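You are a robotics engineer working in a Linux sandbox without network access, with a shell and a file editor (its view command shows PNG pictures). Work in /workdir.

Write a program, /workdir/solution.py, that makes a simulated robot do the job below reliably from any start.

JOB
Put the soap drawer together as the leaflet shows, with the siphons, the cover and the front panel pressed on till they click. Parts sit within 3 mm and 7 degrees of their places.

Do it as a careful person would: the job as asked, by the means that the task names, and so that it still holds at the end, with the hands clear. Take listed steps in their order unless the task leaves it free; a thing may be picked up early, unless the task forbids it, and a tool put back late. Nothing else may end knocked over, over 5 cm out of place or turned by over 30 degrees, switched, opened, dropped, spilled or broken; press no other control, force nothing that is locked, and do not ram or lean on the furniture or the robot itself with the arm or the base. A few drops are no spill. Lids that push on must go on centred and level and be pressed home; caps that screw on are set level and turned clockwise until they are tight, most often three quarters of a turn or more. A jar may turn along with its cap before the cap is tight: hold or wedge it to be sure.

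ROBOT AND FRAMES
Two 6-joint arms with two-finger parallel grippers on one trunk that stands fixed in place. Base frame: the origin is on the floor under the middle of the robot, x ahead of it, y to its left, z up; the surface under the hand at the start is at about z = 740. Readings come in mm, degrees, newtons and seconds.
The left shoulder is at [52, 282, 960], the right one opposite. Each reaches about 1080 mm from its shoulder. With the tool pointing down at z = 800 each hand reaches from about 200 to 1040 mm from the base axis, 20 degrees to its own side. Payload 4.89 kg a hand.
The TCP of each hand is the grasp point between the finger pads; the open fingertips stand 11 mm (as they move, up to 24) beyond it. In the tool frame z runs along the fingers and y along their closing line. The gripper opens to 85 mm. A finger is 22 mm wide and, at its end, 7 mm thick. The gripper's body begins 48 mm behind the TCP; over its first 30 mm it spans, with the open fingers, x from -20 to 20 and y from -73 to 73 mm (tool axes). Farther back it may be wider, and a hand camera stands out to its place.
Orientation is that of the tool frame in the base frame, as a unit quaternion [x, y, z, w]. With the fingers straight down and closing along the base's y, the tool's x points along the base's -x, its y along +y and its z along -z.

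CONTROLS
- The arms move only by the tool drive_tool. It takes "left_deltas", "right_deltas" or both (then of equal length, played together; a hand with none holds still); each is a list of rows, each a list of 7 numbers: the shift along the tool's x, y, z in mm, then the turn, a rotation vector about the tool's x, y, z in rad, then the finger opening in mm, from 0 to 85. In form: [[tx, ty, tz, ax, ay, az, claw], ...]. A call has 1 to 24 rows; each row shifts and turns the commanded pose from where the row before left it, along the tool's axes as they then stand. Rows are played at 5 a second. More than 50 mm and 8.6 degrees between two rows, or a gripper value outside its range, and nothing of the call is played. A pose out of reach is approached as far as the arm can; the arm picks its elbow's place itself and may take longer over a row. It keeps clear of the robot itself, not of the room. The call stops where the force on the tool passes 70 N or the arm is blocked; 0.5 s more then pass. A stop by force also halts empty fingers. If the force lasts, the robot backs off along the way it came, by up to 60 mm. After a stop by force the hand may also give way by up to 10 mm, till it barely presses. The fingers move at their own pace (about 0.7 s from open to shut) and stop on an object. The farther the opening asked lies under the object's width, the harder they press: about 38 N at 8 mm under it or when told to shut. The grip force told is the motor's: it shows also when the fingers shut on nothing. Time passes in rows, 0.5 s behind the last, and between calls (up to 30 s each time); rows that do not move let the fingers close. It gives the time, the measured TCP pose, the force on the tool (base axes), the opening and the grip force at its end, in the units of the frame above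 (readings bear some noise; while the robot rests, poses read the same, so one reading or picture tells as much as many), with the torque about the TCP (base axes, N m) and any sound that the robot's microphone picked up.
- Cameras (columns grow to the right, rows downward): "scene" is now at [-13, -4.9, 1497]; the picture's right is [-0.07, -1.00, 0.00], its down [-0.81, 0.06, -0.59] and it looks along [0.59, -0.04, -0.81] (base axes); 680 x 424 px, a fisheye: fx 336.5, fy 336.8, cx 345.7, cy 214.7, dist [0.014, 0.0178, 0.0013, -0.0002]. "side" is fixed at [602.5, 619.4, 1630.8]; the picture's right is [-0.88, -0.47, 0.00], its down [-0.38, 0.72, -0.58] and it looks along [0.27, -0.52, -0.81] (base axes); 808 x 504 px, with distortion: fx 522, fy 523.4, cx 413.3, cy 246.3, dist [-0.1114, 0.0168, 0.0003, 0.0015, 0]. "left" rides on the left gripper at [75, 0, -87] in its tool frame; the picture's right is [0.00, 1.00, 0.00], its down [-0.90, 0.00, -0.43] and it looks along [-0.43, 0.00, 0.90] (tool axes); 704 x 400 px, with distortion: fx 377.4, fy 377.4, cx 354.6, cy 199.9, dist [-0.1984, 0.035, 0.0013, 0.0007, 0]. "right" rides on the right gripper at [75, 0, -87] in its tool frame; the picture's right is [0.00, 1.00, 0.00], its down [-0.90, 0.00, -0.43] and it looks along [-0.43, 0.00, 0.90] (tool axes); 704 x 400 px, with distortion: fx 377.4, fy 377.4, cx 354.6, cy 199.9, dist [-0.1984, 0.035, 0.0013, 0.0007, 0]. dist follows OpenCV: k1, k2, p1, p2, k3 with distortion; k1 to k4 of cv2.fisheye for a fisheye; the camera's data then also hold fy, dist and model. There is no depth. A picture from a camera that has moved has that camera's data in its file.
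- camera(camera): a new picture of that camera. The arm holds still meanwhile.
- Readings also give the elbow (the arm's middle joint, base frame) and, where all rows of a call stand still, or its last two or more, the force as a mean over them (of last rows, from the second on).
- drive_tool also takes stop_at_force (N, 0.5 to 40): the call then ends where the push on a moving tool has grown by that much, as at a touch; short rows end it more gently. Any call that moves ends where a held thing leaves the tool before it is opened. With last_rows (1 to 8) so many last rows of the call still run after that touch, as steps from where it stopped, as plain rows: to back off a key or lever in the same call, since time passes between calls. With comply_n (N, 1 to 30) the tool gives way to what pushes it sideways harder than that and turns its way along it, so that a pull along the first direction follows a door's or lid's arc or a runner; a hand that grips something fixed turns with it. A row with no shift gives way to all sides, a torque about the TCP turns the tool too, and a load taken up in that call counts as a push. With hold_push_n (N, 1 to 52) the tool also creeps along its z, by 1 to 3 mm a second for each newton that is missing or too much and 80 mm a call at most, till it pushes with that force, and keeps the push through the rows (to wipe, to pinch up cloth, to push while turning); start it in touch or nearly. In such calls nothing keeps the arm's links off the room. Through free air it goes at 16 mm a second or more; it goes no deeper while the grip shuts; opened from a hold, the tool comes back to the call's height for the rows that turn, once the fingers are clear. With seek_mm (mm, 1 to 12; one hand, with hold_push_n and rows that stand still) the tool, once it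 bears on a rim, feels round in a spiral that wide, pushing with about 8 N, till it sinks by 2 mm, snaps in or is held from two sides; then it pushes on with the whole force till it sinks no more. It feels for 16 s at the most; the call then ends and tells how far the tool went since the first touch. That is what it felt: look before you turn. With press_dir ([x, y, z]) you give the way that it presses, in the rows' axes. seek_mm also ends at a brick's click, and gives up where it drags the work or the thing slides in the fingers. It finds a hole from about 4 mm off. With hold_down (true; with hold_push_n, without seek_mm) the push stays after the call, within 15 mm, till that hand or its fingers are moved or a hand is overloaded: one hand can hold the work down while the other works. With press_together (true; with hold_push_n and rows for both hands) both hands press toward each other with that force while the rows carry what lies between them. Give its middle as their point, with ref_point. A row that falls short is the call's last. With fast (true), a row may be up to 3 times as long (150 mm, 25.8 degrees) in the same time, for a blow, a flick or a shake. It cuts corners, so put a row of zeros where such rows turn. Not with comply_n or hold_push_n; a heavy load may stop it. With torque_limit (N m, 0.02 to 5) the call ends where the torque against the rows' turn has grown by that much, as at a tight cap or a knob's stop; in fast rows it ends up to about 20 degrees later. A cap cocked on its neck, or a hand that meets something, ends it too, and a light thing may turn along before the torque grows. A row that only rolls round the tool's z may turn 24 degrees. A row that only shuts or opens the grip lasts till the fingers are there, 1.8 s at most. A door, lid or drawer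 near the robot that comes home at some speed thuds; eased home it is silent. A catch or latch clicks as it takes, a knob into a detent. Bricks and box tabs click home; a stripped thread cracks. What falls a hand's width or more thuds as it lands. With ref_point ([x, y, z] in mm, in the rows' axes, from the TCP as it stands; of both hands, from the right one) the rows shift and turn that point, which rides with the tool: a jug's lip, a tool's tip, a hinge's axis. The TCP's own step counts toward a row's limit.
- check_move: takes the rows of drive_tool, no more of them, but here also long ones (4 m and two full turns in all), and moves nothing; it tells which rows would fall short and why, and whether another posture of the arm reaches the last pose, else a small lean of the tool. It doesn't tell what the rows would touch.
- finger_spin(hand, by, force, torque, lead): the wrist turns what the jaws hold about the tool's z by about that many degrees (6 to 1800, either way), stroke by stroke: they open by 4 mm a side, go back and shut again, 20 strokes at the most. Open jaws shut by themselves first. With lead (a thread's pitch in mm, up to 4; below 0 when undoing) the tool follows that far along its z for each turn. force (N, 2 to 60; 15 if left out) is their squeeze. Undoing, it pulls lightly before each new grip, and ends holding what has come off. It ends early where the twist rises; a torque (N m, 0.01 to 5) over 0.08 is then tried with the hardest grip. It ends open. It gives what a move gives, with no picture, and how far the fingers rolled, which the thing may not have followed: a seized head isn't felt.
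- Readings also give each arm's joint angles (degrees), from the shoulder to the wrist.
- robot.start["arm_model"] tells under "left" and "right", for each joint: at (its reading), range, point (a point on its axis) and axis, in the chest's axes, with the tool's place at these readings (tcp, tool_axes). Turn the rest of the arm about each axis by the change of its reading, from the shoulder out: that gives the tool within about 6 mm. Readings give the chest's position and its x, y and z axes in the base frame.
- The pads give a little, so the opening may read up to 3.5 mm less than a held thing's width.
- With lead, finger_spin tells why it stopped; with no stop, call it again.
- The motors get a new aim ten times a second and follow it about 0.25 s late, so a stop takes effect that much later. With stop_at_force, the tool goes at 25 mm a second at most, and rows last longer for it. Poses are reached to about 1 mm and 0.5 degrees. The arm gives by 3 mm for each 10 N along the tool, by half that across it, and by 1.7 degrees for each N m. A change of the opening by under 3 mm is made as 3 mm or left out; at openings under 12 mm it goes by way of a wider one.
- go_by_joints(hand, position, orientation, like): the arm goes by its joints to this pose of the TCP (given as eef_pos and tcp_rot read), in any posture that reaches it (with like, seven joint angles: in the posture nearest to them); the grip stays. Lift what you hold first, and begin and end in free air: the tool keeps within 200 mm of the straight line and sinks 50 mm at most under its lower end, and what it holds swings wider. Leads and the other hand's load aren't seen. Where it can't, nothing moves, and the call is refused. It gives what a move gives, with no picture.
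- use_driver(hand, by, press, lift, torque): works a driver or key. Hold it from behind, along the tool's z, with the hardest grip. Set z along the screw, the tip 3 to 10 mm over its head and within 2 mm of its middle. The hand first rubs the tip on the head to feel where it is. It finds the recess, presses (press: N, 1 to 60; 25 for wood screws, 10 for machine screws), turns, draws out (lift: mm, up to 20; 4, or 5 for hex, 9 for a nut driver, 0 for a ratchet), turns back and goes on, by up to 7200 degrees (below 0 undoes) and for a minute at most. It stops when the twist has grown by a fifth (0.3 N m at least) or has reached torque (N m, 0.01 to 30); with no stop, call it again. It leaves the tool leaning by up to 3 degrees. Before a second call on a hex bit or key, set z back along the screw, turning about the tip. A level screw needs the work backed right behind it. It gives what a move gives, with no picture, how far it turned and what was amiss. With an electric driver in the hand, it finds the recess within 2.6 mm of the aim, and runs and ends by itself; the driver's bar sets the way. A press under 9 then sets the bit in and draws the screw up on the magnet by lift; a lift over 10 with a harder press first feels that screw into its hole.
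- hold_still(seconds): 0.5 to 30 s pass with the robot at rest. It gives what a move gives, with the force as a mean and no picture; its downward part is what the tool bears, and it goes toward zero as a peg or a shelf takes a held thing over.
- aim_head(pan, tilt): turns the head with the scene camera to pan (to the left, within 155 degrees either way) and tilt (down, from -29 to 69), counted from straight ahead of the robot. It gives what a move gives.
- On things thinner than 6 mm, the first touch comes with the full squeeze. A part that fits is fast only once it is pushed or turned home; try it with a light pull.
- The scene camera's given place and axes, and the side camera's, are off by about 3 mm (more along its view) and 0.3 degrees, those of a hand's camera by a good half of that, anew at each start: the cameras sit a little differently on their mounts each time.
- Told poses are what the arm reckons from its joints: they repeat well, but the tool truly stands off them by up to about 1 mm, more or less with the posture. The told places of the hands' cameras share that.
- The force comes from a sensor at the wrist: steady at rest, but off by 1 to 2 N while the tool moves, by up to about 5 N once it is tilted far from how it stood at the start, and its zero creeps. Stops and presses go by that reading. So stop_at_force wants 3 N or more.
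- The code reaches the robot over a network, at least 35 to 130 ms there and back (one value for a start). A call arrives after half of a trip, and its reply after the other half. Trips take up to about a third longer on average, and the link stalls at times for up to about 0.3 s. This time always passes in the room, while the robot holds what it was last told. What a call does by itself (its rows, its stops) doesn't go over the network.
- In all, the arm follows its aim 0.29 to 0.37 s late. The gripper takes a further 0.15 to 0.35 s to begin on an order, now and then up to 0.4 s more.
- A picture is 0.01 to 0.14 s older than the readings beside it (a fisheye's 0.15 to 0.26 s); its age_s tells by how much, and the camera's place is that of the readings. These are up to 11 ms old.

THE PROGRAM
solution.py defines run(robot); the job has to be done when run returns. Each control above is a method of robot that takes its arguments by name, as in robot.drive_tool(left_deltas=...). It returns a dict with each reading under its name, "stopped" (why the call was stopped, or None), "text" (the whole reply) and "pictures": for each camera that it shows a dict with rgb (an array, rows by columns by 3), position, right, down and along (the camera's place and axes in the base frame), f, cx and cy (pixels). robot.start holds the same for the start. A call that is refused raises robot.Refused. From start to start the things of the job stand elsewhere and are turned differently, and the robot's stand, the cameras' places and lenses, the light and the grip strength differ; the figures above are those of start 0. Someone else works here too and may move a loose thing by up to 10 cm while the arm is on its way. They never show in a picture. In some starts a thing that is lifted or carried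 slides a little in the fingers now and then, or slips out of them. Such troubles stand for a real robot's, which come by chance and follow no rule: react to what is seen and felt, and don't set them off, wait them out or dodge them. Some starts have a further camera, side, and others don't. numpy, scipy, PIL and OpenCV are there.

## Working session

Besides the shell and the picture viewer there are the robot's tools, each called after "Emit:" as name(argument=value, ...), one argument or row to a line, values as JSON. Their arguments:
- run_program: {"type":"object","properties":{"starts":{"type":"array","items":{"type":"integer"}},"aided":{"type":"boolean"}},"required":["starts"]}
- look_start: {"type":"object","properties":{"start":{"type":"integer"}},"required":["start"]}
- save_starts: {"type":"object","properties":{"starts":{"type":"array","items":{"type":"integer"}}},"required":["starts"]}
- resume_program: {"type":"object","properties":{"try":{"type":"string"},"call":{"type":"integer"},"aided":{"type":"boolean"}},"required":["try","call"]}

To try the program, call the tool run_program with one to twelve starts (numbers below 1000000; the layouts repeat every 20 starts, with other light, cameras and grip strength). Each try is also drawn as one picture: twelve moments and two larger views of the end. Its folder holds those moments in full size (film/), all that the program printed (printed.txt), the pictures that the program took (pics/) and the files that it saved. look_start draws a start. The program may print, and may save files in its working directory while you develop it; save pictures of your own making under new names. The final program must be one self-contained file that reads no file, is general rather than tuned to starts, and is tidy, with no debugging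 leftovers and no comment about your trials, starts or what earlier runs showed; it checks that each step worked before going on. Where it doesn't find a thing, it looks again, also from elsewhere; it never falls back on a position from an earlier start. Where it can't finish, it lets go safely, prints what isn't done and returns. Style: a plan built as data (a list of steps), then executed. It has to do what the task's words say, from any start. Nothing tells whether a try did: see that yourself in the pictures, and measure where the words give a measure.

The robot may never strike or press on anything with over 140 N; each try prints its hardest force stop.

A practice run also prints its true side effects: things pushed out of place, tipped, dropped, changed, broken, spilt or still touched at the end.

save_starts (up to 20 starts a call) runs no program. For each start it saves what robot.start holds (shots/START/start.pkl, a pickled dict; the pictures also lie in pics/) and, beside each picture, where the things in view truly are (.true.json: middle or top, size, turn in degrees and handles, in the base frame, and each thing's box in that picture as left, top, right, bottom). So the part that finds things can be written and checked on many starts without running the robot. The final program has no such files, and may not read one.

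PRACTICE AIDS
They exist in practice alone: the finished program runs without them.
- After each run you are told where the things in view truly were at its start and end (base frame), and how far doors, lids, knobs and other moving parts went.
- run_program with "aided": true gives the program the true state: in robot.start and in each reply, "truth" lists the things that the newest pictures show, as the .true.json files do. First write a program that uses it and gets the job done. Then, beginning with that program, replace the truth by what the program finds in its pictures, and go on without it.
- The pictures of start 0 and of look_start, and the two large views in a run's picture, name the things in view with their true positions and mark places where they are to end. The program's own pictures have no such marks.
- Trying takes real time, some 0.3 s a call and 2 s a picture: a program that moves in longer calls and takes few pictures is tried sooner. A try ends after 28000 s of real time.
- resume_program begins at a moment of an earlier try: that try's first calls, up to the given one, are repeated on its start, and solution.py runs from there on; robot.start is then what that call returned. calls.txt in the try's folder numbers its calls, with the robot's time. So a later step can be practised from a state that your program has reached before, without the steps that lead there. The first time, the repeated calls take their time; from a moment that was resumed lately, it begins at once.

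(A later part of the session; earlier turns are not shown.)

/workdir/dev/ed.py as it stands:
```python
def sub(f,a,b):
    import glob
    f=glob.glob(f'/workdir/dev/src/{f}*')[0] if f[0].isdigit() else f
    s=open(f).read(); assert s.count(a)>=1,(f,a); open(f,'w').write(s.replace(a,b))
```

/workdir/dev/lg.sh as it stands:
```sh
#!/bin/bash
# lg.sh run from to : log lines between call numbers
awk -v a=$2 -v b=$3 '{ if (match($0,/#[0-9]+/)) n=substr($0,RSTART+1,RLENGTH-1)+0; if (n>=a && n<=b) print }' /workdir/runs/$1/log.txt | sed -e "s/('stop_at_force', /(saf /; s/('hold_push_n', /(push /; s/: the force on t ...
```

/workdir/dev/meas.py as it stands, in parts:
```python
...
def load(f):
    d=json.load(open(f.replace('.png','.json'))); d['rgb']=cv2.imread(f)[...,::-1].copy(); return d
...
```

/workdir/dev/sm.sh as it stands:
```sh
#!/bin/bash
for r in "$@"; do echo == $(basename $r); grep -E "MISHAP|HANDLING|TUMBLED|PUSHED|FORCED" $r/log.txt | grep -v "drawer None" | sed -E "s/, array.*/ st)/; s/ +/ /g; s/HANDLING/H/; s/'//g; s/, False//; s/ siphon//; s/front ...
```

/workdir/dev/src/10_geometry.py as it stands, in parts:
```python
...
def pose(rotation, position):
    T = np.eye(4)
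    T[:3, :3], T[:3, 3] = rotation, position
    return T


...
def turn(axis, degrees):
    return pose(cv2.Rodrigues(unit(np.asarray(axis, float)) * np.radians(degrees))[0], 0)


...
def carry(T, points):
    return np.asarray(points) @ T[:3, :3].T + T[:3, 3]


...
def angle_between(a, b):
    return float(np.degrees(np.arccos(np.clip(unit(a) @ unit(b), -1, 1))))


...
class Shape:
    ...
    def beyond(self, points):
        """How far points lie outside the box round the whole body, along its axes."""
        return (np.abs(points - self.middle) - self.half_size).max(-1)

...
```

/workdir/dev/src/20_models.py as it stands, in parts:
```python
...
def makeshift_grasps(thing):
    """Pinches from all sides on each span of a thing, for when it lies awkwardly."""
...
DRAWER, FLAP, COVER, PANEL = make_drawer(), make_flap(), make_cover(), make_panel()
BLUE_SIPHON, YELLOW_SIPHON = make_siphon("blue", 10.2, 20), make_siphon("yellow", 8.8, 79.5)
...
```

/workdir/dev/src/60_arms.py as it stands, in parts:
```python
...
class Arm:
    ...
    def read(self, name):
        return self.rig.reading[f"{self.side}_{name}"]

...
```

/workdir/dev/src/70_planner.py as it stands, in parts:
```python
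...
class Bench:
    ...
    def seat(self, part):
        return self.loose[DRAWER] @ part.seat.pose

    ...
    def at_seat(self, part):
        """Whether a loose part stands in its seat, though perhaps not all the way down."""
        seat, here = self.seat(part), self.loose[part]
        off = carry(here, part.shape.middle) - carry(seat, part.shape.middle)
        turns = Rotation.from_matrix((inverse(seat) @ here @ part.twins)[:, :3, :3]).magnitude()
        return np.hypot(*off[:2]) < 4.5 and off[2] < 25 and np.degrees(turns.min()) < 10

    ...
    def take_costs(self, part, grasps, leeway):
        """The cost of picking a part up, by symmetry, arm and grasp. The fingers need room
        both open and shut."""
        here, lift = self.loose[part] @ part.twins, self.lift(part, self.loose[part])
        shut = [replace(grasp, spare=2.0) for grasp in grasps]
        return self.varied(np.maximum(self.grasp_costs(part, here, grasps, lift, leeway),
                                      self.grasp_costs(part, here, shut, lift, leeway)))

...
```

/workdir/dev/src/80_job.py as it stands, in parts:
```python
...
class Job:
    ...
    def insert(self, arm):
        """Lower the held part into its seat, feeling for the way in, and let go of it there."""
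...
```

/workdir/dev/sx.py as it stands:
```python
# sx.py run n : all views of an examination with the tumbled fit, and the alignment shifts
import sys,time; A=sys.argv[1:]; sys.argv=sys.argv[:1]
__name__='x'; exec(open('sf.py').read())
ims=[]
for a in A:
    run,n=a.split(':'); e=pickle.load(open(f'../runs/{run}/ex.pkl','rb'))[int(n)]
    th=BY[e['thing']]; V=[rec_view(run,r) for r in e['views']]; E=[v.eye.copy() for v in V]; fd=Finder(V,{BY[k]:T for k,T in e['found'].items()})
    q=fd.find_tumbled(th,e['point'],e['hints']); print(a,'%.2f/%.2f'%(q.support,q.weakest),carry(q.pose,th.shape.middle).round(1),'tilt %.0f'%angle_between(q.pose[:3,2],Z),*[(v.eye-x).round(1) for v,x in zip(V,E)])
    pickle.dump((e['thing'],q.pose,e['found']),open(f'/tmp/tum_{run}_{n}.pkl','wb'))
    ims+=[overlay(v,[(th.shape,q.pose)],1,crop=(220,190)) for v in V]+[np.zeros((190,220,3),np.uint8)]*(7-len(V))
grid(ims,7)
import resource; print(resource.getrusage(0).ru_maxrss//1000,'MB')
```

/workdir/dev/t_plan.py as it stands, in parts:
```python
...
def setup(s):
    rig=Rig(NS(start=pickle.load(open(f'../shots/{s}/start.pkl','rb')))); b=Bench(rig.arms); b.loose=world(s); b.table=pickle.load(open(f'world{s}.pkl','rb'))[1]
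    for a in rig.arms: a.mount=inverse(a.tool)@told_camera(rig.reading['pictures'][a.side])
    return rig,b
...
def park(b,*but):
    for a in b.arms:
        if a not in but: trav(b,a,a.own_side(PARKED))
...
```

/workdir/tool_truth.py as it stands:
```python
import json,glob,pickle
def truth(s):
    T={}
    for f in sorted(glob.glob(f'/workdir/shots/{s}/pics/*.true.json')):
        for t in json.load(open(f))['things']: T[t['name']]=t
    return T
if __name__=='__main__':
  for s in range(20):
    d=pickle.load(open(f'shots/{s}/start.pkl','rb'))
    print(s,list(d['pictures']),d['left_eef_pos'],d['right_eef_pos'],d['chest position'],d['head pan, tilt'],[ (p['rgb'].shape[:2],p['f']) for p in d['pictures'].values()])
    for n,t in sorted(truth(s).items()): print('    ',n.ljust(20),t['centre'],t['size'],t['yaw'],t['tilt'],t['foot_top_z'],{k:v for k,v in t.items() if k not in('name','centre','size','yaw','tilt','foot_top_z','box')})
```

Emit:
run_program(
  starts=[200,201,202,203,204,205,206,207,208,209],
)

```text
start 200: the program ran to its end; ended at 541 s after 273 calls; force stops 0; side effects: none; picture: runs/021_start200/film.png
truly, at the start (base frame, mm): soap drawer middle [821.0, 133.0, 767.0], turned -120.0 degrees; liquid flap middle [993.0, 284.0, 771.0], turned -62.0 degrees; softener siphon middle [801.0, 322.0, 755.0], turned 174.0 degrees; bleach siphon middle [865.0, 453.0, 754.0], turned 171.0 degrees; siphon cover middle [916.0, -168.0, 751.0], turned 139.0 degrees; drawer front panel middle [750.0, -111.0, 752.0], turned -143.0 degrees
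truly, at the end (base frame, mm): soap drawer middle [822.0, 134.0, 767.0], turned -120.0 degrees; liquid flap middle [816.0, 177.0, 769.0], turned -120.0 degrees; softener siphon middle [838.0, 107.0, 770.0], turned 94.0 degrees; bleach siphon middle [808.0, 56.0, 770.0], turned 161.0 degrees; siphon cover middle [823.0, 81.0, 801.0], turned 60.0 degrees; drawer front panel middle [763.0, 32.0, 776.0], turned -120.0 degrees
press the yellow siphon onto its post: the yellow siphon has slipped out of the fingers
press the yellow siphon onto its post: the yellow siphon has slipped out of the fingers
The soap drawer is put together.

start 201: the program ran to its end; ended at 463 s after 232 calls; force stops 0; side effects: none; picture: runs/021_start201/film.png
truly, at the start (base frame, mm): soap drawer middle [765.0, -34.0, 767.0], turned 151.0 degrees; liquid flap middle [900.0, 162.0, 771.0], turned -98.0 degrees; softener siphon middle [733.0, 126.0, 755.0], turned 149.0 degrees; bleach siphon middle [881.0, 246.0, 754.0], turned 151.0 degrees; siphon cover middle [828.0, -387.0, 751.0], turned -61.0 degrees; drawer front panel middle [715.0, -345.0, 776.0], turned -164.0 degrees; slotted block middle [900.0, 162.0, 749.0], turned -98.0 degrees
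truly, at the end (base frame, mm): soap drawer middle [765.0, -35.0, 767.0], turned 152.0 degrees; liquid flap middle [807.0, -28.0, 769.0], turned -28.0 degrees; softener siphon middle [738.0, -52.0, 770.0], turned 2.0 degrees; bleach siphon middle [686.0, -24.0, 770.0], turned -42.0 degrees; siphon cover middle [712.0, -38.0, 801.0], turned -28.0 degrees; drawer front panel middle [660.0, 20.0, 776.0], turned 151.0 degrees
press the yellow siphon onto its post: the yellow siphon has slipped out of the fingers
The soap drawer is put together.

start 202: the program ran to its end; ended at 318 s after 160 calls; force stops 0; side effects: none; picture: runs/021_start202/film.png
truly, at the start (base frame, mm): soap drawer middle [832.0, -125.0, 767.0], turned -72.0 degrees; liquid flap middle [880.0, 132.0, 771.0], turned -80.0 degrees; softener siphon middle [731.0, 52.0, 755.0], turned -79.0 degrees; bleach siphon middle [711.0, 150.0, 754.0], turned -9.0 degrees; siphon cover middle [944.0, -455.0, 751.0], turned -75.0 degrees; drawer front panel middle [786.0, -382.0, 776.0], turned 140.0 degrees; slotted block middle [880.0, 132.0, 749.0], turned -80.0 degrees
truly, at the end (base frame, mm): soap drawer middle [833.0, -126.0, 767.0], turned -72.0 degrees; liquid flap middle [796.0, -102.0, 769.0], turned -72.0 degrees; softener siphon middle [863.0, -132.0, 770.0], turned 78.0 degrees; bleach siphon middle [882.0, -188.0, 770.0], turned -164.0 degrees; siphon cover middle [873.0, -160.0, 801.0], turned -72.0 degrees; drawer front panel middle [870.0, -238.0, 776.0], turned -72.0 degrees
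The soap drawer is put together.

start 203: the program ran to its end; ended at 1731 s after 664 calls; force stops 0; side effects: none; picture: runs/021_start203/film.png
truly, at the start (base frame, mm): soap drawer middle [643.0, -23.0, 767.0], turned -90.0 degrees; liquid flap middle [798.0, 196.0, 771.0], turned -60.0 degrees; softener siphon middle [769.0, 43.0, 755.0], turned 16.0 degrees; bleach siphon middle [788.0, 99.0, 754.0], turned -9.0 degrees; siphon cover middle [800.0, -237.0, 751.0], turned -42.0 degrees; drawer front panel middle [578.0, -289.0, 776.0], turned -164.0 degrees; slotted block middle [798.0, 196.0, 749.0], turned -60.0 degrees
truly, at the end (base frame, mm): soap drawer middle [647.0, -28.0, 767.0], turned -90.0 degrees; liquid flap middle [620.0, 5.0, 769.0], turned -90.0 degrees; softener siphon middle [674.0, -44.0, 770.0], turned -94.0 degrees; bleach siphon middle [672.0, -90.0, 772.0], turned -83.0 degrees; siphon cover middle [800.0, -237.0, 751.0], turned -42.0 degrees; drawer front panel middle [578.0, -289.0, 776.0], turned -164.0 degrees
press the blue siphon onto its post: the blue siphon has slipped out of the fingers
press the yellow siphon onto its post: the yellow siphon has slipped out of the fingers
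press the yellow siphon onto its post: the fingers did not close on the yellow siphon
press the yellow siphon onto its post: the fingers met something on their way to the yellow siphon
press the yellow siphon onto its post: the fingers met something on their way to the yellow siphon
press the yellow siphon onto its post: the fingers did not close on the yellow siphon
press the yellow siphon onto its post: the fingers met something on their way to the yellow siphon
press the yellow siphon onto its post: the fingers did not close on the yellow siphon
press the yellow siphon onto its post: the fingers did not close on the yellow siphon
press the yellow siphon onto its post: the fingers met something on their way to the yellow siphon
press the yellow siphon onto its post: the fingers met something on their way to the yellow siphon
press the yellow siphon onto its post: the fingers did not close on the yellow siphon
press the yellow siphon onto its post: the fingers met something on their way to the yellow siphon
press the yellow siphon onto its post: the fingers did not close on the yellow siphon
press the yellow siphon onto its post: the fingers did not close on the yellow siphon
Not done: press the yellow siphon onto its post; press the cover on over the siphons; press the front panel down its rail; take the hands away

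start 204: the program ran to its end; ended at 333 s after 176 calls; force stops 0; side effects: none; picture: runs/021_start204/film.png
truly, at the start (base frame, mm): soap drawer middle [740.0, -100.0, 767.0], turned 63.0 degrees; liquid flap middle [918.0, 76.0, 771.0], turned -84.0 degrees; softener siphon middle [769.0, 129.0, 755.0], turned 77.0 degrees; bleach siphon middle [841.0, 269.0, 754.0], turned 56.0 degrees; siphon cover middle [936.0, -303.0, 751.0], turned -69.0 degrees; drawer front panel middle [842.0, -353.0, 776.0], turned -176.0 degrees
truly, at the end (base frame, mm): soap drawer middle [740.0, -99.0, 767.0], turned 63.0 degrees; liquid flap middle [749.0, -142.0, 769.0], turned -117.0 degrees; softener siphon middle [724.0, -73.0, 770.0], turned -102.0 degrees; bleach siphon middle [750.0, -20.0, 770.0], turned -65.0 degrees; siphon cover middle [737.0, -46.0, 801.0], turned -117.0 degrees; drawer front panel middle [794.0, 6.0, 776.0], turned 63.0 degrees
The soap drawer is put together.

start 205: the program ran to its end; ended at 363 s after 174 calls; force stops 0; side effects: none; picture: runs/021_start205/film.png
truly, at the start (base frame, mm): soap drawer middle [675.0, 88.0, 767.0], turned 10.0 degrees; liquid flap middle [805.0, 245.0, 771.0], turned -72.0 degrees; softener siphon middle [637.0, 253.0, 755.0], turned 162.0 degrees; bleach siphon middle [563.0, 299.0, 763.0], turned -85.0 degrees; siphon cover middle [689.0, -140.0, 751.0], turned -149.0 degrees; drawer front panel middle [570.0, -92.0, 776.0], turned -168.0 degrees; slotted block middle [805.0, 245.0, 749.0], turned -72.0 degrees
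truly, at the end (base frame, mm): soap drawer middle [675.0, 88.0, 767.0], turned 10.0 degrees; liquid flap middle [647.0, 56.0, 769.0], turned -170.0 degrees; softener siphon middle [686.0, 118.0, 770.0], turned -169.0 degrees; bleach siphon middle [745.0, 128.0, 770.0], turned 68.0 degrees; siphon cover middle [715.0, 123.0, 801.0], turned -170.0 degrees; drawer front panel middle [792.0, 108.0, 776.0], turned 10.0 degrees
press the yellow siphon onto its post: the yellow siphon has been moved
The soap drawer is put together.

start 206: the program ran to its end; ended at 272 s after 137 calls; force stops 0; side effects: none; picture: runs/021_start206/film.png
truly, at the start (base frame, mm): soap drawer middle [702.0, 104.0, 767.0], turned -123.0 degrees; liquid flap middle [716.0, 304.0, 771.0], turned -104.0 degrees; softener siphon middle [610.0, 275.0, 755.0], turned -8.0 degrees; bleach siphon middle [559.0, 367.0, 763.0], turned -90.0 degrees; siphon cover middle [704.0, -182.0, 751.0], turned 32.0 degrees; drawer front panel middle [566.0, -220.0, 776.0], turned -143.0 degrees; slotted block middle [716.0, 304.0, 749.0], turned -104.0 degrees
truly, at the end (base frame, mm): soap drawer middle [704.0, 103.0, 767.0], turned -123.0 degrees; liquid flap middle [699.0, 146.0, 769.0], turned -123.0 degrees; softener siphon middle [718.0, 75.0, 770.0], turned 56.0 degrees; bleach siphon middle [686.0, 25.0, 770.0], turned -83.0 degrees; siphon cover middle [703.0, 50.0, 801.0], turned 58.0 degrees; drawer front panel middle [640.0, 3.0, 776.0], turned -123.0 degrees; slotted block middle [716.0, 304.0, 749.0], turned -104.0 degrees
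The soap drawer is put together.

start 207: the program ran to its end; ended at 309 s after 160 calls; force stops 0; side effects: none; picture: runs/021_start207/film.png
truly, at the start (base frame, mm): soap drawer middle [638.0, -40.0, 767.0], turned 84.0 degrees; liquid flap middle [740.0, 170.0, 771.0], turned -75.0 degrees; softener siphon middle [616.0, 195.0, 763.0], turned -78.0 degrees; bleach siphon middle [701.0, 311.0, 754.0], turned -112.0 degrees; siphon cover middle [821.0, -270.0, 751.0], turned -167.0 degrees; drawer front panel middle [599.0, -254.0, 776.0], turned 158.0 degrees; slotted block middle [740.0, 170.0, 749.0], turned -75.0 degrees; soap drawer leaflet middle [1029.0, -85.0, 873.0], turned -86.0 degrees
truly, at the end (base frame, mm): soap drawer middle [637.0, -39.0, 767.0], turned 84.0 degrees; liquid flap middle [661.0, -76.0, 769.0], turned -96.0 degrees; softener siphon middle [612.0, -20.0, 770.0], turned -79.0 degrees; bleach siphon middle [617.0, 38.0, 770.0], turned 146.0 degrees; siphon cover middle [614.0, 9.0, 801.0], turned -95.0 degrees; drawer front panel middle [649.0, 79.0, 776.0], turned 84.0 degrees
The soap drawer is put together.

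start 208: the program ran to its end; ended at 383 s after 189 calls; force stops 0; side effects: none; picture: runs/021_start208/film.png
truly, at the start (base frame, mm): soap drawer middle [795.0, -64.0, 767.0], turned 8.0 degrees; liquid flap middle [756.0, 81.0, 771.0], turned -124.0 degrees; softener siphon middle [801.0, 182.0, 763.0], turned -83.0 degrees; bleach siphon middle [839.0, 242.0, 754.0], turned -37.0 degrees; siphon cover middle [854.0, -310.0, 751.0], turned -111.0 degrees; drawer front panel middle [700.0, -282.0, 752.0], turned 42.0 degrees; slotted block middle [756.0, 81.0, 749.0], turned -124.0 degrees
truly, at the end (base frame, mm): soap drawer middle [757.0, -87.0, 767.0], turned 7.0 degrees; liquid flap middle [727.0, -118.0, 769.0], turned -173.0 degrees; softener siphon middle [770.0, -58.0, 770.0], turned -116.0 degrees; bleach siphon middle [828.0, -50.0, 770.0], turned 37.0 degrees; siphon cover middle [799.0, -54.0, 801.0], turned 7.0 degrees; drawer front panel middle [875.0, -72.0, 776.0], turned 7.0 degrees
The soap drawer is put together.

start 209: the program ran to its end; ended at 280 s after 139 calls; force stops 0; side effects: none; picture: runs/021_start209/film.png
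truly, at the start (base frame, mm): soap drawer middle [677.0, -101.0, 767.0], turned 163.0 degrees; liquid flap middle [733.0, 56.0, 771.0], turned -104.0 degrees; softener siphon middle [606.0, 121.0, 763.0], turned -102.0 degrees; bleach siphon middle [587.0, 181.0, 754.0], turned -145.0 degrees; siphon cover middle [848.0, -319.0, 751.0], turned -74.0 degrees; drawer front panel middle [740.0, -308.0, 776.0], turned -153.0 degrees; slotted block middle [733.0, 56.0, 749.0], turned -104.0 degrees
truly, at the end (base frame, mm): soap drawer middle [676.0, -102.0, 767.0], turned 164.0 degrees; liquid flap middle [716.0, -86.0, 769.0], turned -16.0 degrees; softener siphon middle [653.0, -124.0, 770.0], turned 152.0 degrees; bleach siphon middle [597.0, -108.0, 770.0], turned 40.0 degrees; siphon cover middle [625.0, -116.0, 801.0], turned -16.0 degrees; drawer front panel middle [563.0, -70.0, 776.0], turned 164.0 degrees
The soap drawer is put together.
```

```bash
cd /workdir/dev; export OMP_NUM_THREADS=1; bash sm.sh ../runs/021_start203 | cut -c1-230; grep -c TUMBLED ../runs/021_start203/log.txt; python3 sx.py 021_start203:1 021_start203:2 021_start203:6 021_start203:13
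```

```text
== 021_start203
(l12/0:0.2)|PUSHED flap True|(r14/52:9.7 st)|(r14/0:1.8)|
  M#66 the blue slipped| T#96 u0.92/0.87 tilt 78|(r14/52:9.7 st)|(r14/0:1.9)|(r14/38:8.8 st)|(l14/0:1.8)|
  M#165 the yellow slipped| T#195 u0.83/0.79 tilt 94|(r17.6*/90:33.8 st)|
  M#204 the fingers did not close on the yellow| T#234 u0.86/0.82 tilt 89|(l17.6*/90:62.7 st)|
  M#241 the fingers met something on their way to the yellow| T#271 u0.83/0.77 tilt 90|(l17.6*/90:63.2 st)|
  M#279 the fingers met something on their way to the yellow| T#309 u0.84/0.78 tilt 90|(l17.6*/90:66.7 st)|
  M#319 the fingers did not close on the yellow| T#348 u0.87/0.79 tilt 90|(r17.6*/90:59.0 st)|
  M#353 the fingers met something on their way to the yellow| T#382 u0.84/0.78 tilt 90|(l17.6*/90:63.7 st)|
  M#393 the fingers did not close on the yellow| T#423 u0.86/0.81 tilt 89|(l17.6*/90:68.0 st)|
  M#433 the fingers did not close on the yellow| T#463 u0.87/0.81 tilt 90|(r17.6*/90:63.0 st)|
  M#469 the fingers met something on their way to the yellow| T#499 u0.87/0.84 tilt 90|(r17.6*/90:68.2 st)|
  M#505 the fingers met something on their way to the yellow| T#534 u0.90/0.86 tilt 90|(l17.6*/90:64.6 st)|
  M#544 the fingers did not close on the yellow| T#574 u0.85/0.83 tilt 90|(r17.6*/105:65.7 st)|
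  M#580 the fingers met something on their way to the yellow| T#610 u0.90/0.88 tilt 90|(r17.6*/90:72.1 st)|
  M#620 the fingers did not close on the yellow| T#650 u0.88/0.80 tilt 90|(l17.6*/90:70.3 st)|
  M#661 the fingers did not close on the yellow|
14
021_start203:1 0.83/0.78 [669.3 -86.5 774.6] tilt 95 [ 0.2  1.2 -1.4] [ 0.2  1.1 -1.7] [ 0.2  0.9 -2.1] [-0.6 -0.  -2.2] [-0.1  0.8 -2.2] [ 0.1  0.1 -2.2] [-0.1  0.6 -2. ]
021_start203:2 0.86/0.82 [669.6 -87.1 772.9] tilt 89 [-0.3  0.  -1.9] [ 0.1  0.6 -2.1] [ 0.1  0.8 -1.8] [ 0.1  0.7 -2. ] [-1.1  0.9 -2. ] [-0.4  0.1 -2.1] [-0.5  0.4 -2. ]
021_start203:6 0.84/0.79 [670.4 -87.5 772.8] tilt 89 [-0.2  0.9 -1.5] [-0.1  0.6 -1.7] [ 0.5  0.3 -1.7] [-0.3 -0.6 -2.4] [-0.7  1.  -1.7] [-0.1  0.  -2. ] [-0.2  0.6 -2. ]
021_start203:13 0.88/0.80 [672.2 -90.4 772.8] tilt 90 [-0.   0.9 -1.7] [-0.6  0.  -1.8] [ 0.1  0.8 -1.7] [ 0.1  0.7 -1.7] [-1.4  0.8 -1.9] [-0.2  0.1 -2.2] [-1.1  0.7 -1.7]
347 MB
```

View /workdir/v/a.jpg

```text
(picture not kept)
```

```bash
cd /workdir/dev; ./lg.sh 021_start203 155 166 150 | grep -v "fit#"; ./lg.sh 021_start203 196 205 150; for n in 319 393 433 544 620; do ./lg.sh 021_start203 $((n-5)) $n 120 | grep -E "rows" | sed -E 's/ t[0-9.]+//; s/F \[[^]]*\]//; s/stopped in.*/STOP/' | tr '\n' '|'; echo; done; export OMP_NUM_THREADS=1; python3 sf.py 021_start203:202:yellow 021_start203:315:yellow 021_start203:389:yellow 2>&1 | tail -1
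```

```text
 #155 t331.8 l rows2 [500.4, 400.1, 1109.6] F [-0.4, -0.4, -0.7] gap 26.1 off 0.4 
 #156 t336.7 l rows21 [830.7, 83.3, 846.3] F [-0.4, -0.4, -0.2] gap 26.1 off 0.9 
 bare front panel 0.06
 #159 t337.9 l rows2 [832.1, 83.2, 838.4] F [-0.1, -0.5, 0.1] gap 26.1 off 0.4 
 #160 t340.6 l rows10 (saf 6.0) [832.5, 83.2, 795.9] F [-0.4, -0.4, -0.4] gap 26.1 off 0.2 
 #162 t342.3 l rows2 [832.5, 83.2, 795.8] F [-0.3, -0.1, 0.0] gap 14.0 off 0.2 
 #163 t343.8 l rows4 (saf 12.0) [832.5, 83.4, 808.0] F [-0.1, -0.3, -0.9] gap 14.0 off 0.2 
 #165 t348.7 l rows22 [671.9, -98.7, 859.9] F [-0.1, -0.2, 0.1] gap 0.0 off 1.1 stopped in row 21 (left hand): the held thing left the tool
MISHAP#165 the yellow siphon has slipped out of the fingers
 #166 t351.1 l rows9 [671.8, -98.4, 959.8] F [0.1, 0.3, -0.4] gap 0.0 off 0.2 
 #196 t445.2 r rows2 [700.5, -43.3, 879.1] F [-0.8, 0.7, -0.7] gap 25.4 off 0.2 
 #197 t450.3 r rows22 [678.4, -82.3, 851.5] F [0.2, 0.3, -0.2] gap 25.4 off 0.4 
 fit#199 yellow siphon u0.92/0.87 d [ 1. -0.5 -0.2 0. -0.6 -0.2] at [670.2 -87. 774.4]
 #200 t451.6 r rows2 [679.6, -83.2, 844.0] F [0.1, 0.6, -0.1] gap 25.4 off 0.3 
 #201 t454.2 r rows10 (saf 6.0) [683.2, -84.9, 803.5] F [-1.0, -0.3, 4.3] gap 25.0 off 1.4 
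 fit#202 yellow siphon u0.78/0.70 d [ 0.4 -0.1 0.9 0. -0.2 0.1] at [670.4 -87.1 775.5]
 #203 t456.1 r rows2 [683.4, -84.3, 805.5] F [0.0, 1.1, 7.8] gap 0.0 off 3.0 
 #204 t458.0 r rows2 [683.3, -84.3, 805.7] F [0.0, 0.2, -0.9] gap 25.0 off 2.3 
MISHAP#204 the fingers did not close on the yellow siphon
 #205 t460.4 r rows9 [678.6, -82.4, 901.2] F [0.1, 0.3, -0.8] gap 25.0 off 2.6 
 #315 l rows2 [684.3, -83.1, 841.7]  gap 24.6 off 0.6 | #316 l rows10 (saf 6.0) [684.4, -84.2, 802.4]  gap 24.6 off 3.3 STOP| #318 l rows2 [684.5, -84.3, 804.4]  gap 0.0 off 2.0 | #319 l rows2 [684.5, -84.3, 804.5]  gap 25.0 off 1.5 |
 #389 l rows2 [685.6, -92.7, 841.2]  gap 24.6 off 1.1 | #390 l rows10 (saf 6.0) [685.5, -88.7, 800.3]  gap 24.6 off 1.4 | #392 l rows2 [685.9, -88.6, 804.4]  gap 0.0 off 5.1 | #393 l rows2 [685.9, -88.6, 804.7]  gap 25.0 off 0.3 |
 #429 l rows2 [686.2, -86.0, 841.6]  gap 25.0 off 0.6 | #430 l rows10 (saf 6.0) [686.1, -87.5, 802.1]  gap 25.0 off 3.1 STOP| #432 l rows2 [686.2, -87.8, 804.5]  gap 0.0 off 2.4 | #433 l rows2 [686.2, -87.8, 804.6]  gap 25.0 off 1.8 |
 #540 l rows2 [685.7, -86.9, 840.7]  gap 24.6 off 1.1 | #541 l rows10 (saf 6.0) [685.7, -88.2, 802.1]  gap 24.6 off 2.9 STOP| #543 l rows2 [686.1, -88.5, 804.3]  gap 0.0 off 2.2 | #544 l rows2 [686.0, -88.5, 804.4]  gap 25.0 off 1.6 |
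 #616 r rows2 [688.6, -103.6, 840.6]  gap 24.2 off 0.9 | #617 r rows10 (saf 6.0) [686.7, -95.3, 800.1]  gap 24.2 off 1.5 STOP| #619 r rows2 [687.2, -95.9, 804.1]  gap 0.0 off 4.1 | #620 r rows2 [687.2, -96.0, 804.3]  gap 25.0 off 0.2 |
IndexError: list index out of range
```

```bash
cd /workdir/dev; cat t_grasp.py; cat t_rand.py
```

```text
import sys; A=sys.argv[1:]; __name__='x'; exec(open('t_plan.py').read()); BY={t.name:t for t in THINGS}
for f in A:
    n,T,W=pickle.load(open(f,'rb')); s=int(f.split('start')[1].split('_')[0]); rig,b=setup(s%20); p=BY[n]; b.loose={BY[k]:v for k,v in W.items()}; b.loose[p]=T; park(b); t0=time.time(); b.setbacks=1
    print(n[:4],s,'tilt %.0f'%angle_between(T[:3,2],Z),end=': ')
    if b.at_seat(p): print('AT SEAT'); continue
    try: do(b,p)
    except Mishap as e: print('FAIL',e,end='')
    print(' %.0fs'%(time.time()-t0),flush=True)
import sys; A=sys.argv[1:]; __name__='x'; exec(open('t_plan.py').read())
for seed in range(int(A[0]),int(A[1])):
    rng=np.random.default_rng(seed); s=rng.integers(20); n=(0,1,2,3,4,0,2)[seed%7]; p=PARTS[n]; rig,b=setup(s); park(b); b.setbacks=1
    for q in PARTS[:n]: del b.loose[q]; b.fitted.append(q)
    start=b.loose.pop(p)[:3,3]; k=rng.choice([0,0,0,3] if p is FLAP else [0,1,1,1,2,3] if n<3 else [0,1] if n==3 else [0,3,4]); inside=n<3 and rng.random()<.4
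    gap=lambda T:clearance(np.insert(carry(T,p.shape.points)+.5*Z,3,0,1),b.obstacles())
    for _ in range(5000):
        at=carry(b.loose[DRAWER],rng.uniform((-110,-56,3.5),(110,56,3.5))) if inside else np.append((start+rng.random()*(b.seat(p)[:3,3]-start))[:2]+rng.normal(0,50,2),740)
        T=shift(at)@turn(Z,rng.uniform(0,360))@p.rests[k]
        if gap(T)>.2: break
    way=unit((b.loose[DRAWER][:3,3]-at+rng.normal(0,60,3))*[1,1,0])
    for _ in range(40):
        if gap(shift(way)@T)>.2: T=shift(way)@T
    b.loose[p]=T; print(seed,s,p.name[:4],k,'in' if inside else '',(inverse(b.loose[DRAWER])@T)[:2,3].round().astype(int),end=' ')
    try: do(b,p)
    except Mishap as e: print('FAIL',str(e)[:22],end=''); pickle.dump((p.name,T,{t.name:v for t,v in b.places().items() if t is not p}),open(f'/tmp/rnd_start{s}_{seed}.pkl','wb'))
    print(flush=True)
```

```bash
cd /workdir/dev; cat t_plan.py | head -50; python3 -c "import mujoco" 2>&1 | tail -1; python3 -c "import numba" 2>&1 | tail -1; which gcc cc
```

```text
import glob,time,sys
for f in sorted(glob.glob('src/*.py'))+['dbg.py']: exec(open(f).read())
from tool_truth import truth
from types import SimpleNamespace as NS
def world(s):
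    tr=truth(s); W={}
    def put(th,n,rest,dy=0):
        t=tr[n]; W[th]=shift(*t['centre'][:2],740)@turn(Z,t['yaw']+dy)@th.rests[rest]
    put(DRAWER,'soap drawer',0); W[DRAWER]=W[DRAWER]@shift(-4,0,0); put(FLAP,'liquid flap',1); put(BLOCK,'liquid flap',0); put(COVER,'siphon cover',0)
    put(BLUE_SIPHON,'softener siphon',int(tr['softener siphon']['tilt']>45),180); put(YELLOW_SIPHON,'bleach siphon',int(tr['bleach siphon']['tilt']>45),180)
    ly=tr['drawer front panel']['tilt']>45; put(PANEL,'drawer front panel',3*ly,180*ly)
    W[LEAFLET]=pickle.load(open(f'world{s}.pkl','rb'))[0]['leaflet']
    return W
def setup(s):
    rig=Rig(NS(start=pickle.load(open(f'../shots/{s}/start.pkl','rb')))); b=Bench(rig.arms); b.loose=world(s); b.table=pickle.load(open(f'world{s}.pkl','rb'))[1]
    for a in rig.arms: a.mount=inverse(a.tool)@told_camera(rig.reading['pictures'][a.side])
    return rig,b
def jump(a,T,gap=None):
    a.aim=T; a.rig.reading[a.side+'_eef_pos']=T[:3,3]; a.rig.reading[a.side+'_tcp_rot']=Rotation.from_matrix(T[:3,:3]).as_quat()
    if gap is not None: a.rig.reading[a.side+'_finger_gap']=gap
TR=[]
def trav(b,a,T):
    if lengths_along([a.aim,T])[-1]<3: return 99
    r=np.array([a.aim,*b.route(a,T)]); fine=np.array([p@twist(untwist(inverse(p)@q)*t) for p,q in zip(r,r[1:]) for t in (0,.33,.66)])
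    B=a.linkage.balls(a.linkage.posture(fine),a.gap)
    if a.load: B=np.hstack([B,placed(fine,as_balls(a.load.thing,a.load.pose))]); TR.append(fine@a.load.pose)
    jump(a,T); return clearance(B,b.obstacles()).min()
def park(b,*but):
    for a in b.arms:
        if a not in but: trav(b,a,a.own_side(PARKED))
def do(b,p):
      for i in range(6):
        h=b.handling(p); a=h.arm; g=h.grasp; print(f'{a.side[0]}{g.width:.0f}{"*"*(g.spare<10)}/{tilt_of(g.pose):.0f}/{tilt_of(b.loose[p]@g.pose):.0f}:{g.cost:.0f}',end='')
        park(b,a); jump(a,a.aim,min(85,g.width+g.spare)); c0=trav(b,a,b.loose[p]@g.pose@STANDOFF); jump(a,shift(0,0,b.lift(p,b.loose[p]))@b.loose[p]@g.pose,g.width); del b.loose[p]; a.load=Load(p,inverse(g.pose),g,g.width)
        up=12 if h.station is not None else p.seat.entry+HOVER
        pl=b.handiest(a,shift(0,0,g.glide)@b.seat(p) if h.station is None else h.station,lift=max(up,LIFT))
        c=trav(b,a,shift(0,0,up)@pl@g.pose); a.load=None; b.loose[p]=pl; jump(a,pl@g.pose@STANDOFF)
        print(f'({c0:.0f},{c:.0f})' if c<5 or c0<10 else '',end=' ')
        if h.station is None: a2,T=b.pusher(p); print("" if a2 is a else "P2",end=""); return True
        if not any(abs(r[2,:3]@h.station[2,:3]-1)<1e-6 for r in p.rests): print('TIP%.0f'%angle_between(pl[2,:3],p.rests[0][2,:3]),end=' '); return True
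if __name__=='__main__':
 ims=[]
 for s in map(int,sys.argv[1:]):
  rig,b=setup(s); t0=time.time(); TR.clear(); park(b)
  im=cv2.resize(b.table*40+150,None,fx=2,fy=2)[...,None].repeat(3,2); px=lambda P:np.int32((P-GRID[0,0])[...,1::-1]/2)
  for t,T in b.loose.items():
      for u in px(carry(T,t.shape.points)): cv2.circle(im,tuple(map(int,u)),0,(0,0,0))
  print(s,end=' ')
  h=b.drawer_handling(PARTS)
  if h: print('DR',six(inverse(b.loose[DRAWER])@h.station)[[0,1,5]].round(),end=' '); b.loose[DRAWER]=h.station
ModuleNotFoundError: No module named 'numba'which: no gcc in (/usr/local/sbin:/usr/local/bin:/usr/sbin:/usr/bin:/sbin:/bin)
which: no cc in (/usr/local/sbin:/usr/local/bin:/usr/sbin:/usr/bin:/sbin:/bin)
```

```bash
cd /workdir/dev; cat > t_drop.py <<'E'
# drop my own part models over my own drawer model; saves the landing poses (in the drawer's frame)
import glob,pickle,sys,mujoco
for f in sorted(glob.glob('src/[12]*.py')): exec(open(f).read())
PARTS=(FLAP,BLUE_SIPHON,YELLOW_SIPHON,COVER,PANEL)
J=lambda v:' '.join('%.5f'%x for x in np.ravel(v))
def geoms(s,at=np.zeros(3)):
    return ''.join(f'<geom type="box" pos="{J(((a+b)/2+at)/1e3)}" size="{J((b-a)/2e3)}"/>' for a,b in zip(s.low,s.high))+''.join(f'<geom type="cylinder" pos="{J((at+[x,y,(a+b)/2])/1e3)}" size="{r/1e3} {(b-a)/2e3}"/>' for x,y,r,a,b in s.cylinders)
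out={}; rng=np.random.default_rng(1)
for n,p in enumerate(PARTS):
    m=mujoco.MjModel.from_xml_string(f'<mujoco><option timestep="0.0005"/><default><geom friction="0.5 0.005 0.0003" condim="6" solref="0.003 0.7"/></default><worldbody><geom type="plane" size="1 1 1"/>{geoms(DRAWER.shape)}{"".join(geoms(q.shape,q.seat.pose[:3,3]) for q in PARTS[:n])}<body><freejoint/>{geoms(p.shape)}</body></worldbody></mujoco>')
    L=[]
    for i in range(120):
        d=mujoco.MjData(m); way=turn(Z,rng.uniform(0,360))[:3,0]; far=rng.uniform(0,110)*rng.uniform(.3,1)
        d.qpos[:3]=(p.seat.pose[:3,3]+way*far)/1e3; d.qpos[2]=(64+min(far/4,10))/1e3
        d.qpos[3:]=np.roll((Rotation.from_rotvec(rng.normal(0,.06,3))*Rotation.from_rotvec(Z*(rng.normal(0,.02+far/200)))).as_quat(),1)
        d.qvel[:3]=-way*rng.uniform(0,.1); d.qvel[3:]=rng.normal(0,1,3); mujoco.mj_step(m,d,5000)
        L.append(pose(Rotation.from_quat(np.roll(d.qpos[3:],-1)).as_matrix(),d.qpos[:3]*1e3))
    out[p.name]=np.array(L); M=np.array([carry(T,p.shape.middle) for T in L])
    print(p.name,'outside',(DRAWER.shape.beyond(M)>0).sum(),'heights',np.histogram(M[:,2],range(0,91,10))[0])
pickle.dump(out,open('drops.pkl','wb'))
E
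export OMP_NUM_THREADS=1 OPENBLAS_NUM_THREADS=1; time python3 t_drop.py
cat > t_cover.py <<'E'
# for each simulated landing: the cheapest way to take hold (cost, width, bite, room)
import sys; A=sys.argv[1:]; __name__='x'; exec(open('t_plan.py').read())
D=pickle.load(open('drops.pkl','rb'))
for n in map(int,A[0].split(',')):
  p=PARTS[n]; res=[]
  for i,T in list(enumerate(D[p.name]))[int(A[1]):int(A[2])]:
    rig,b=setup(i%20); park(b)
    for q in PARTS[:n]: del b.loose[q]; b.fitted.append(q)
    b.loose[p]=b.loose[DRAWER]@T
    if b.at_seat(p): continue
    G=[*p.grasps,*makeshift_grasps(p)]; c=b.take_costs(p,G,3.0); k=np.unravel_index(c.argmin(),c.shape)[-1]
    res.append((c.min(),i,G[k].width,carry(T,p.shape.middle).round().astype(int).tolist(),round(angle_between(T[:3,2],Z))))
  print(p.name,np.histogram([min(r[0],999) for r in res],[0,10,20,30,40,60,998,1000])[0])
  for r in sorted(res)[::-1][:int(A[3])]: print('  %.0f #%d w%g'%r[:3],*r[3:],end=';')
  print(flush=True)
E
(time python3 t_cover.py 2 0 60 12) > /tmp/a.txt 2>&1 & (time python3 t_cover.py 0,3,4 0 60 8) > /tmp/b.txt 2>&1; wait; cat /tmp/a.txt /tmp/b.txt | grep -v -E "^(user|sys|$)"
```

```text
flap outside 50 heights [26  4 27  1  2 36 24  0  0]
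blue siphon outside 48 heights [ 0 23 17 17 27 33  0  3  0]
yellow siphon outside 54 heights [ 0 39 11 37  8 23  2  0  0]
cover outside 116 heights [ 0 24  2  3  4  0 87  0  0]
front panel outside 120 heights [ 0 64  0 33  0  1  0  5  0]
yellow siphon [42  8  2  4  3  0  1]
  inf #40 w14 [71, -35, 18] 75;  50 #13 w14 [80, -23, 18] 75;  42 #48 w14 [54, 21, 43] 63;  41 #35 w14 [75, 16, 39] 88;  39 #46 w32 [66, 30, 34] 61;  39 #51 w14 [92, 23, 31] 47;  36 #17 w14 [91, 18, 30] 5;  33 #23 w46 [49, -27, 18] 75;  28 #32 w14 [92, 28, 39] 58;  20 #27 w17.6 [43, -24, 21] 119;  18 #44 w14 [90, 38, 30] 12;  17 #19 w32 [74, -27, 18] 75;
real	5m23.263s
flap [43  6  0  1  3  0  6]
  inf #54 w12 [-46, -28, 23] 110;  inf #52 w12 [-48, 38, 28] 117;  inf #47 w12 [-73, -20, 22] 90;  inf #18 w12 [-73, 27, 8] 84;  inf #10 w12 [-82, -28, 8] 84;  inf #0 w12 [-61, -28, 8] 84;  57 #13 w50 [-54, 33, 23] 128;  50 #44 w50 [13, -27, 8] 84;
cover [48  0  0  0  0  0  0]
  7 #44 w32 [40, -33, 22] 140;  7 #7 w32 [45, -20, 22] 137;  7 #2 w32 [98, 101, 11] 180;  6 #8 w13.5 [25, 104, 11] 180;  6 #32 w32 [93, 101, 11] 180;  6 #27 w32 [50, 102, 11] 180;  6 #47 w32 [-33, 100, 11] 180;  6 #43 w32 [-8, 103, 11] 180;
front panel [57  0  0  0  1  0  2]
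  inf #48 w23.6 [180, -24, 12] 90;  inf #38 w23.6 [153, -29, 35] 42;  51 #4 w72 [178, -46, 12] 90;  7 #42 w23.6 [136, -37, 38] 21;  6 #19 w72 [174, -1, 12] 90;  6 #24 w72 [174, -10, 12] 90;  6 #25 w72 [181, -1, 12] 90;  5 #55 w72 [173, -9, 12] 90;
real	2m41.608s
real	0m53.319s
user	0m52.366s
sys	0m0.145s
```

```bash
cd /workdir/dev; grep -h -A12 "HANDLING drawer (" ../runs/018*/log.txt | grep -oE "gap [0-9]\.[0-9]" | sort | uniq -c; cat > /tmp/e.py <<'E'
import sys; sys.path.insert(0,'/workdir/dev')
from ed import sub
sub('20','''                        ((0, 0, 23), Z, 46)],''','''                        ((0, 0, 23), Z, 46), ((radius + 5, 0, 28.5), Z, 3)],''')
sub('20','''((0, 17, 8), X, 4), ((0, 19, 27), X, 4)],''','''((0, 17, 8), X, 4), ((0, 19, 27), X, 4), ((5.6, 0, 43), Z, 13.6)],''')
sub('20','''            cost = 3 + 200 / area + abs(aside) / 6 + 8 * max(2 - room_open, 0)
''','''            cost = 3 + 200 / area + abs(aside) / 6 + 8 * max(2 - room_open, 0) + 8 * (bite < 0)
''')
E
python3 /tmp/e.py; export OMP_NUM_THREADS=1 OPENBLAS_NUM_THREADS=1
(python3 t_cover.py 2 0 60 10) > /tmp/a.txt 2>&1 & (python3 t_cover.py 0 0 120 16; python3 t_grasp.py /tmp/tum_021_start203_*) > /tmp/b.txt 2>&1; wait; cat /tmp/a.txt /tmp/b.txt
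```

```text
      2 gap 2.7
yellow siphon [42 10  4  2  2  0  0]
  44 #13 w3 [80, -23, 18] 75;  40 #51 w14 [92, 23, 31] 47;  36 #17 w14 [91, 18, 30] 5;  36 #32 w14 [92, 28, 39] 58;  28 #27 w17.6 [43, -24, 21] 119;  27 #46 w3 [66, 30, 34] 61;  26 #44 w14 [90, 38, 30] 12;  22 #26 w17.6 [83, -29, 18] 75;  18 #48 w3 [54, 21, 43] 63;  17 #52 w14 [91, 36, 30] 6;
flap [83 10 12  2  0  1 11]
  inf #105 w12 [-3, -28, 24] 129;  inf #104 w12 [-52, -29, 24] 113;  inf #78 w12 [-38, 27, 8] 84;  inf #70 w12 [-60, 21, 27] 27;  inf #67 w12 [-70, -28, 8] 84;  inf #62 w12 [-65, 28, 8] 84;  inf #54 w12 [-46, -28, 23] 110;  inf #52 w12 [-48, 38, 28] 117;  inf #47 w12 [-73, -20, 22] 90;  inf #18 w12 [-73, 27, 8] 84;  inf #10 w12 [-82, -28, 8] 84;  65 #13 w50 [-54, 33, 23] 128;  39 #25 w24 [-50, -22, 26] 30;  30 #75 w13.6 [-27, -89, 5] 84;  24 #5 w4 [27, 32, 36] 70;  22 #72 w13.6 [43, -113, 5] 84;
yell 203 tilt 95: l18*/90/6:53Traceback (most recent call last):
  File "/workdir/dev/t_grasp.py", line 6, in <module>
    try: do(b,p)
         ~~^^^^^
  File "<string>", line 34, in do
TypeError: Load.__init__() missing 1 required positional argument: 'bias'
```

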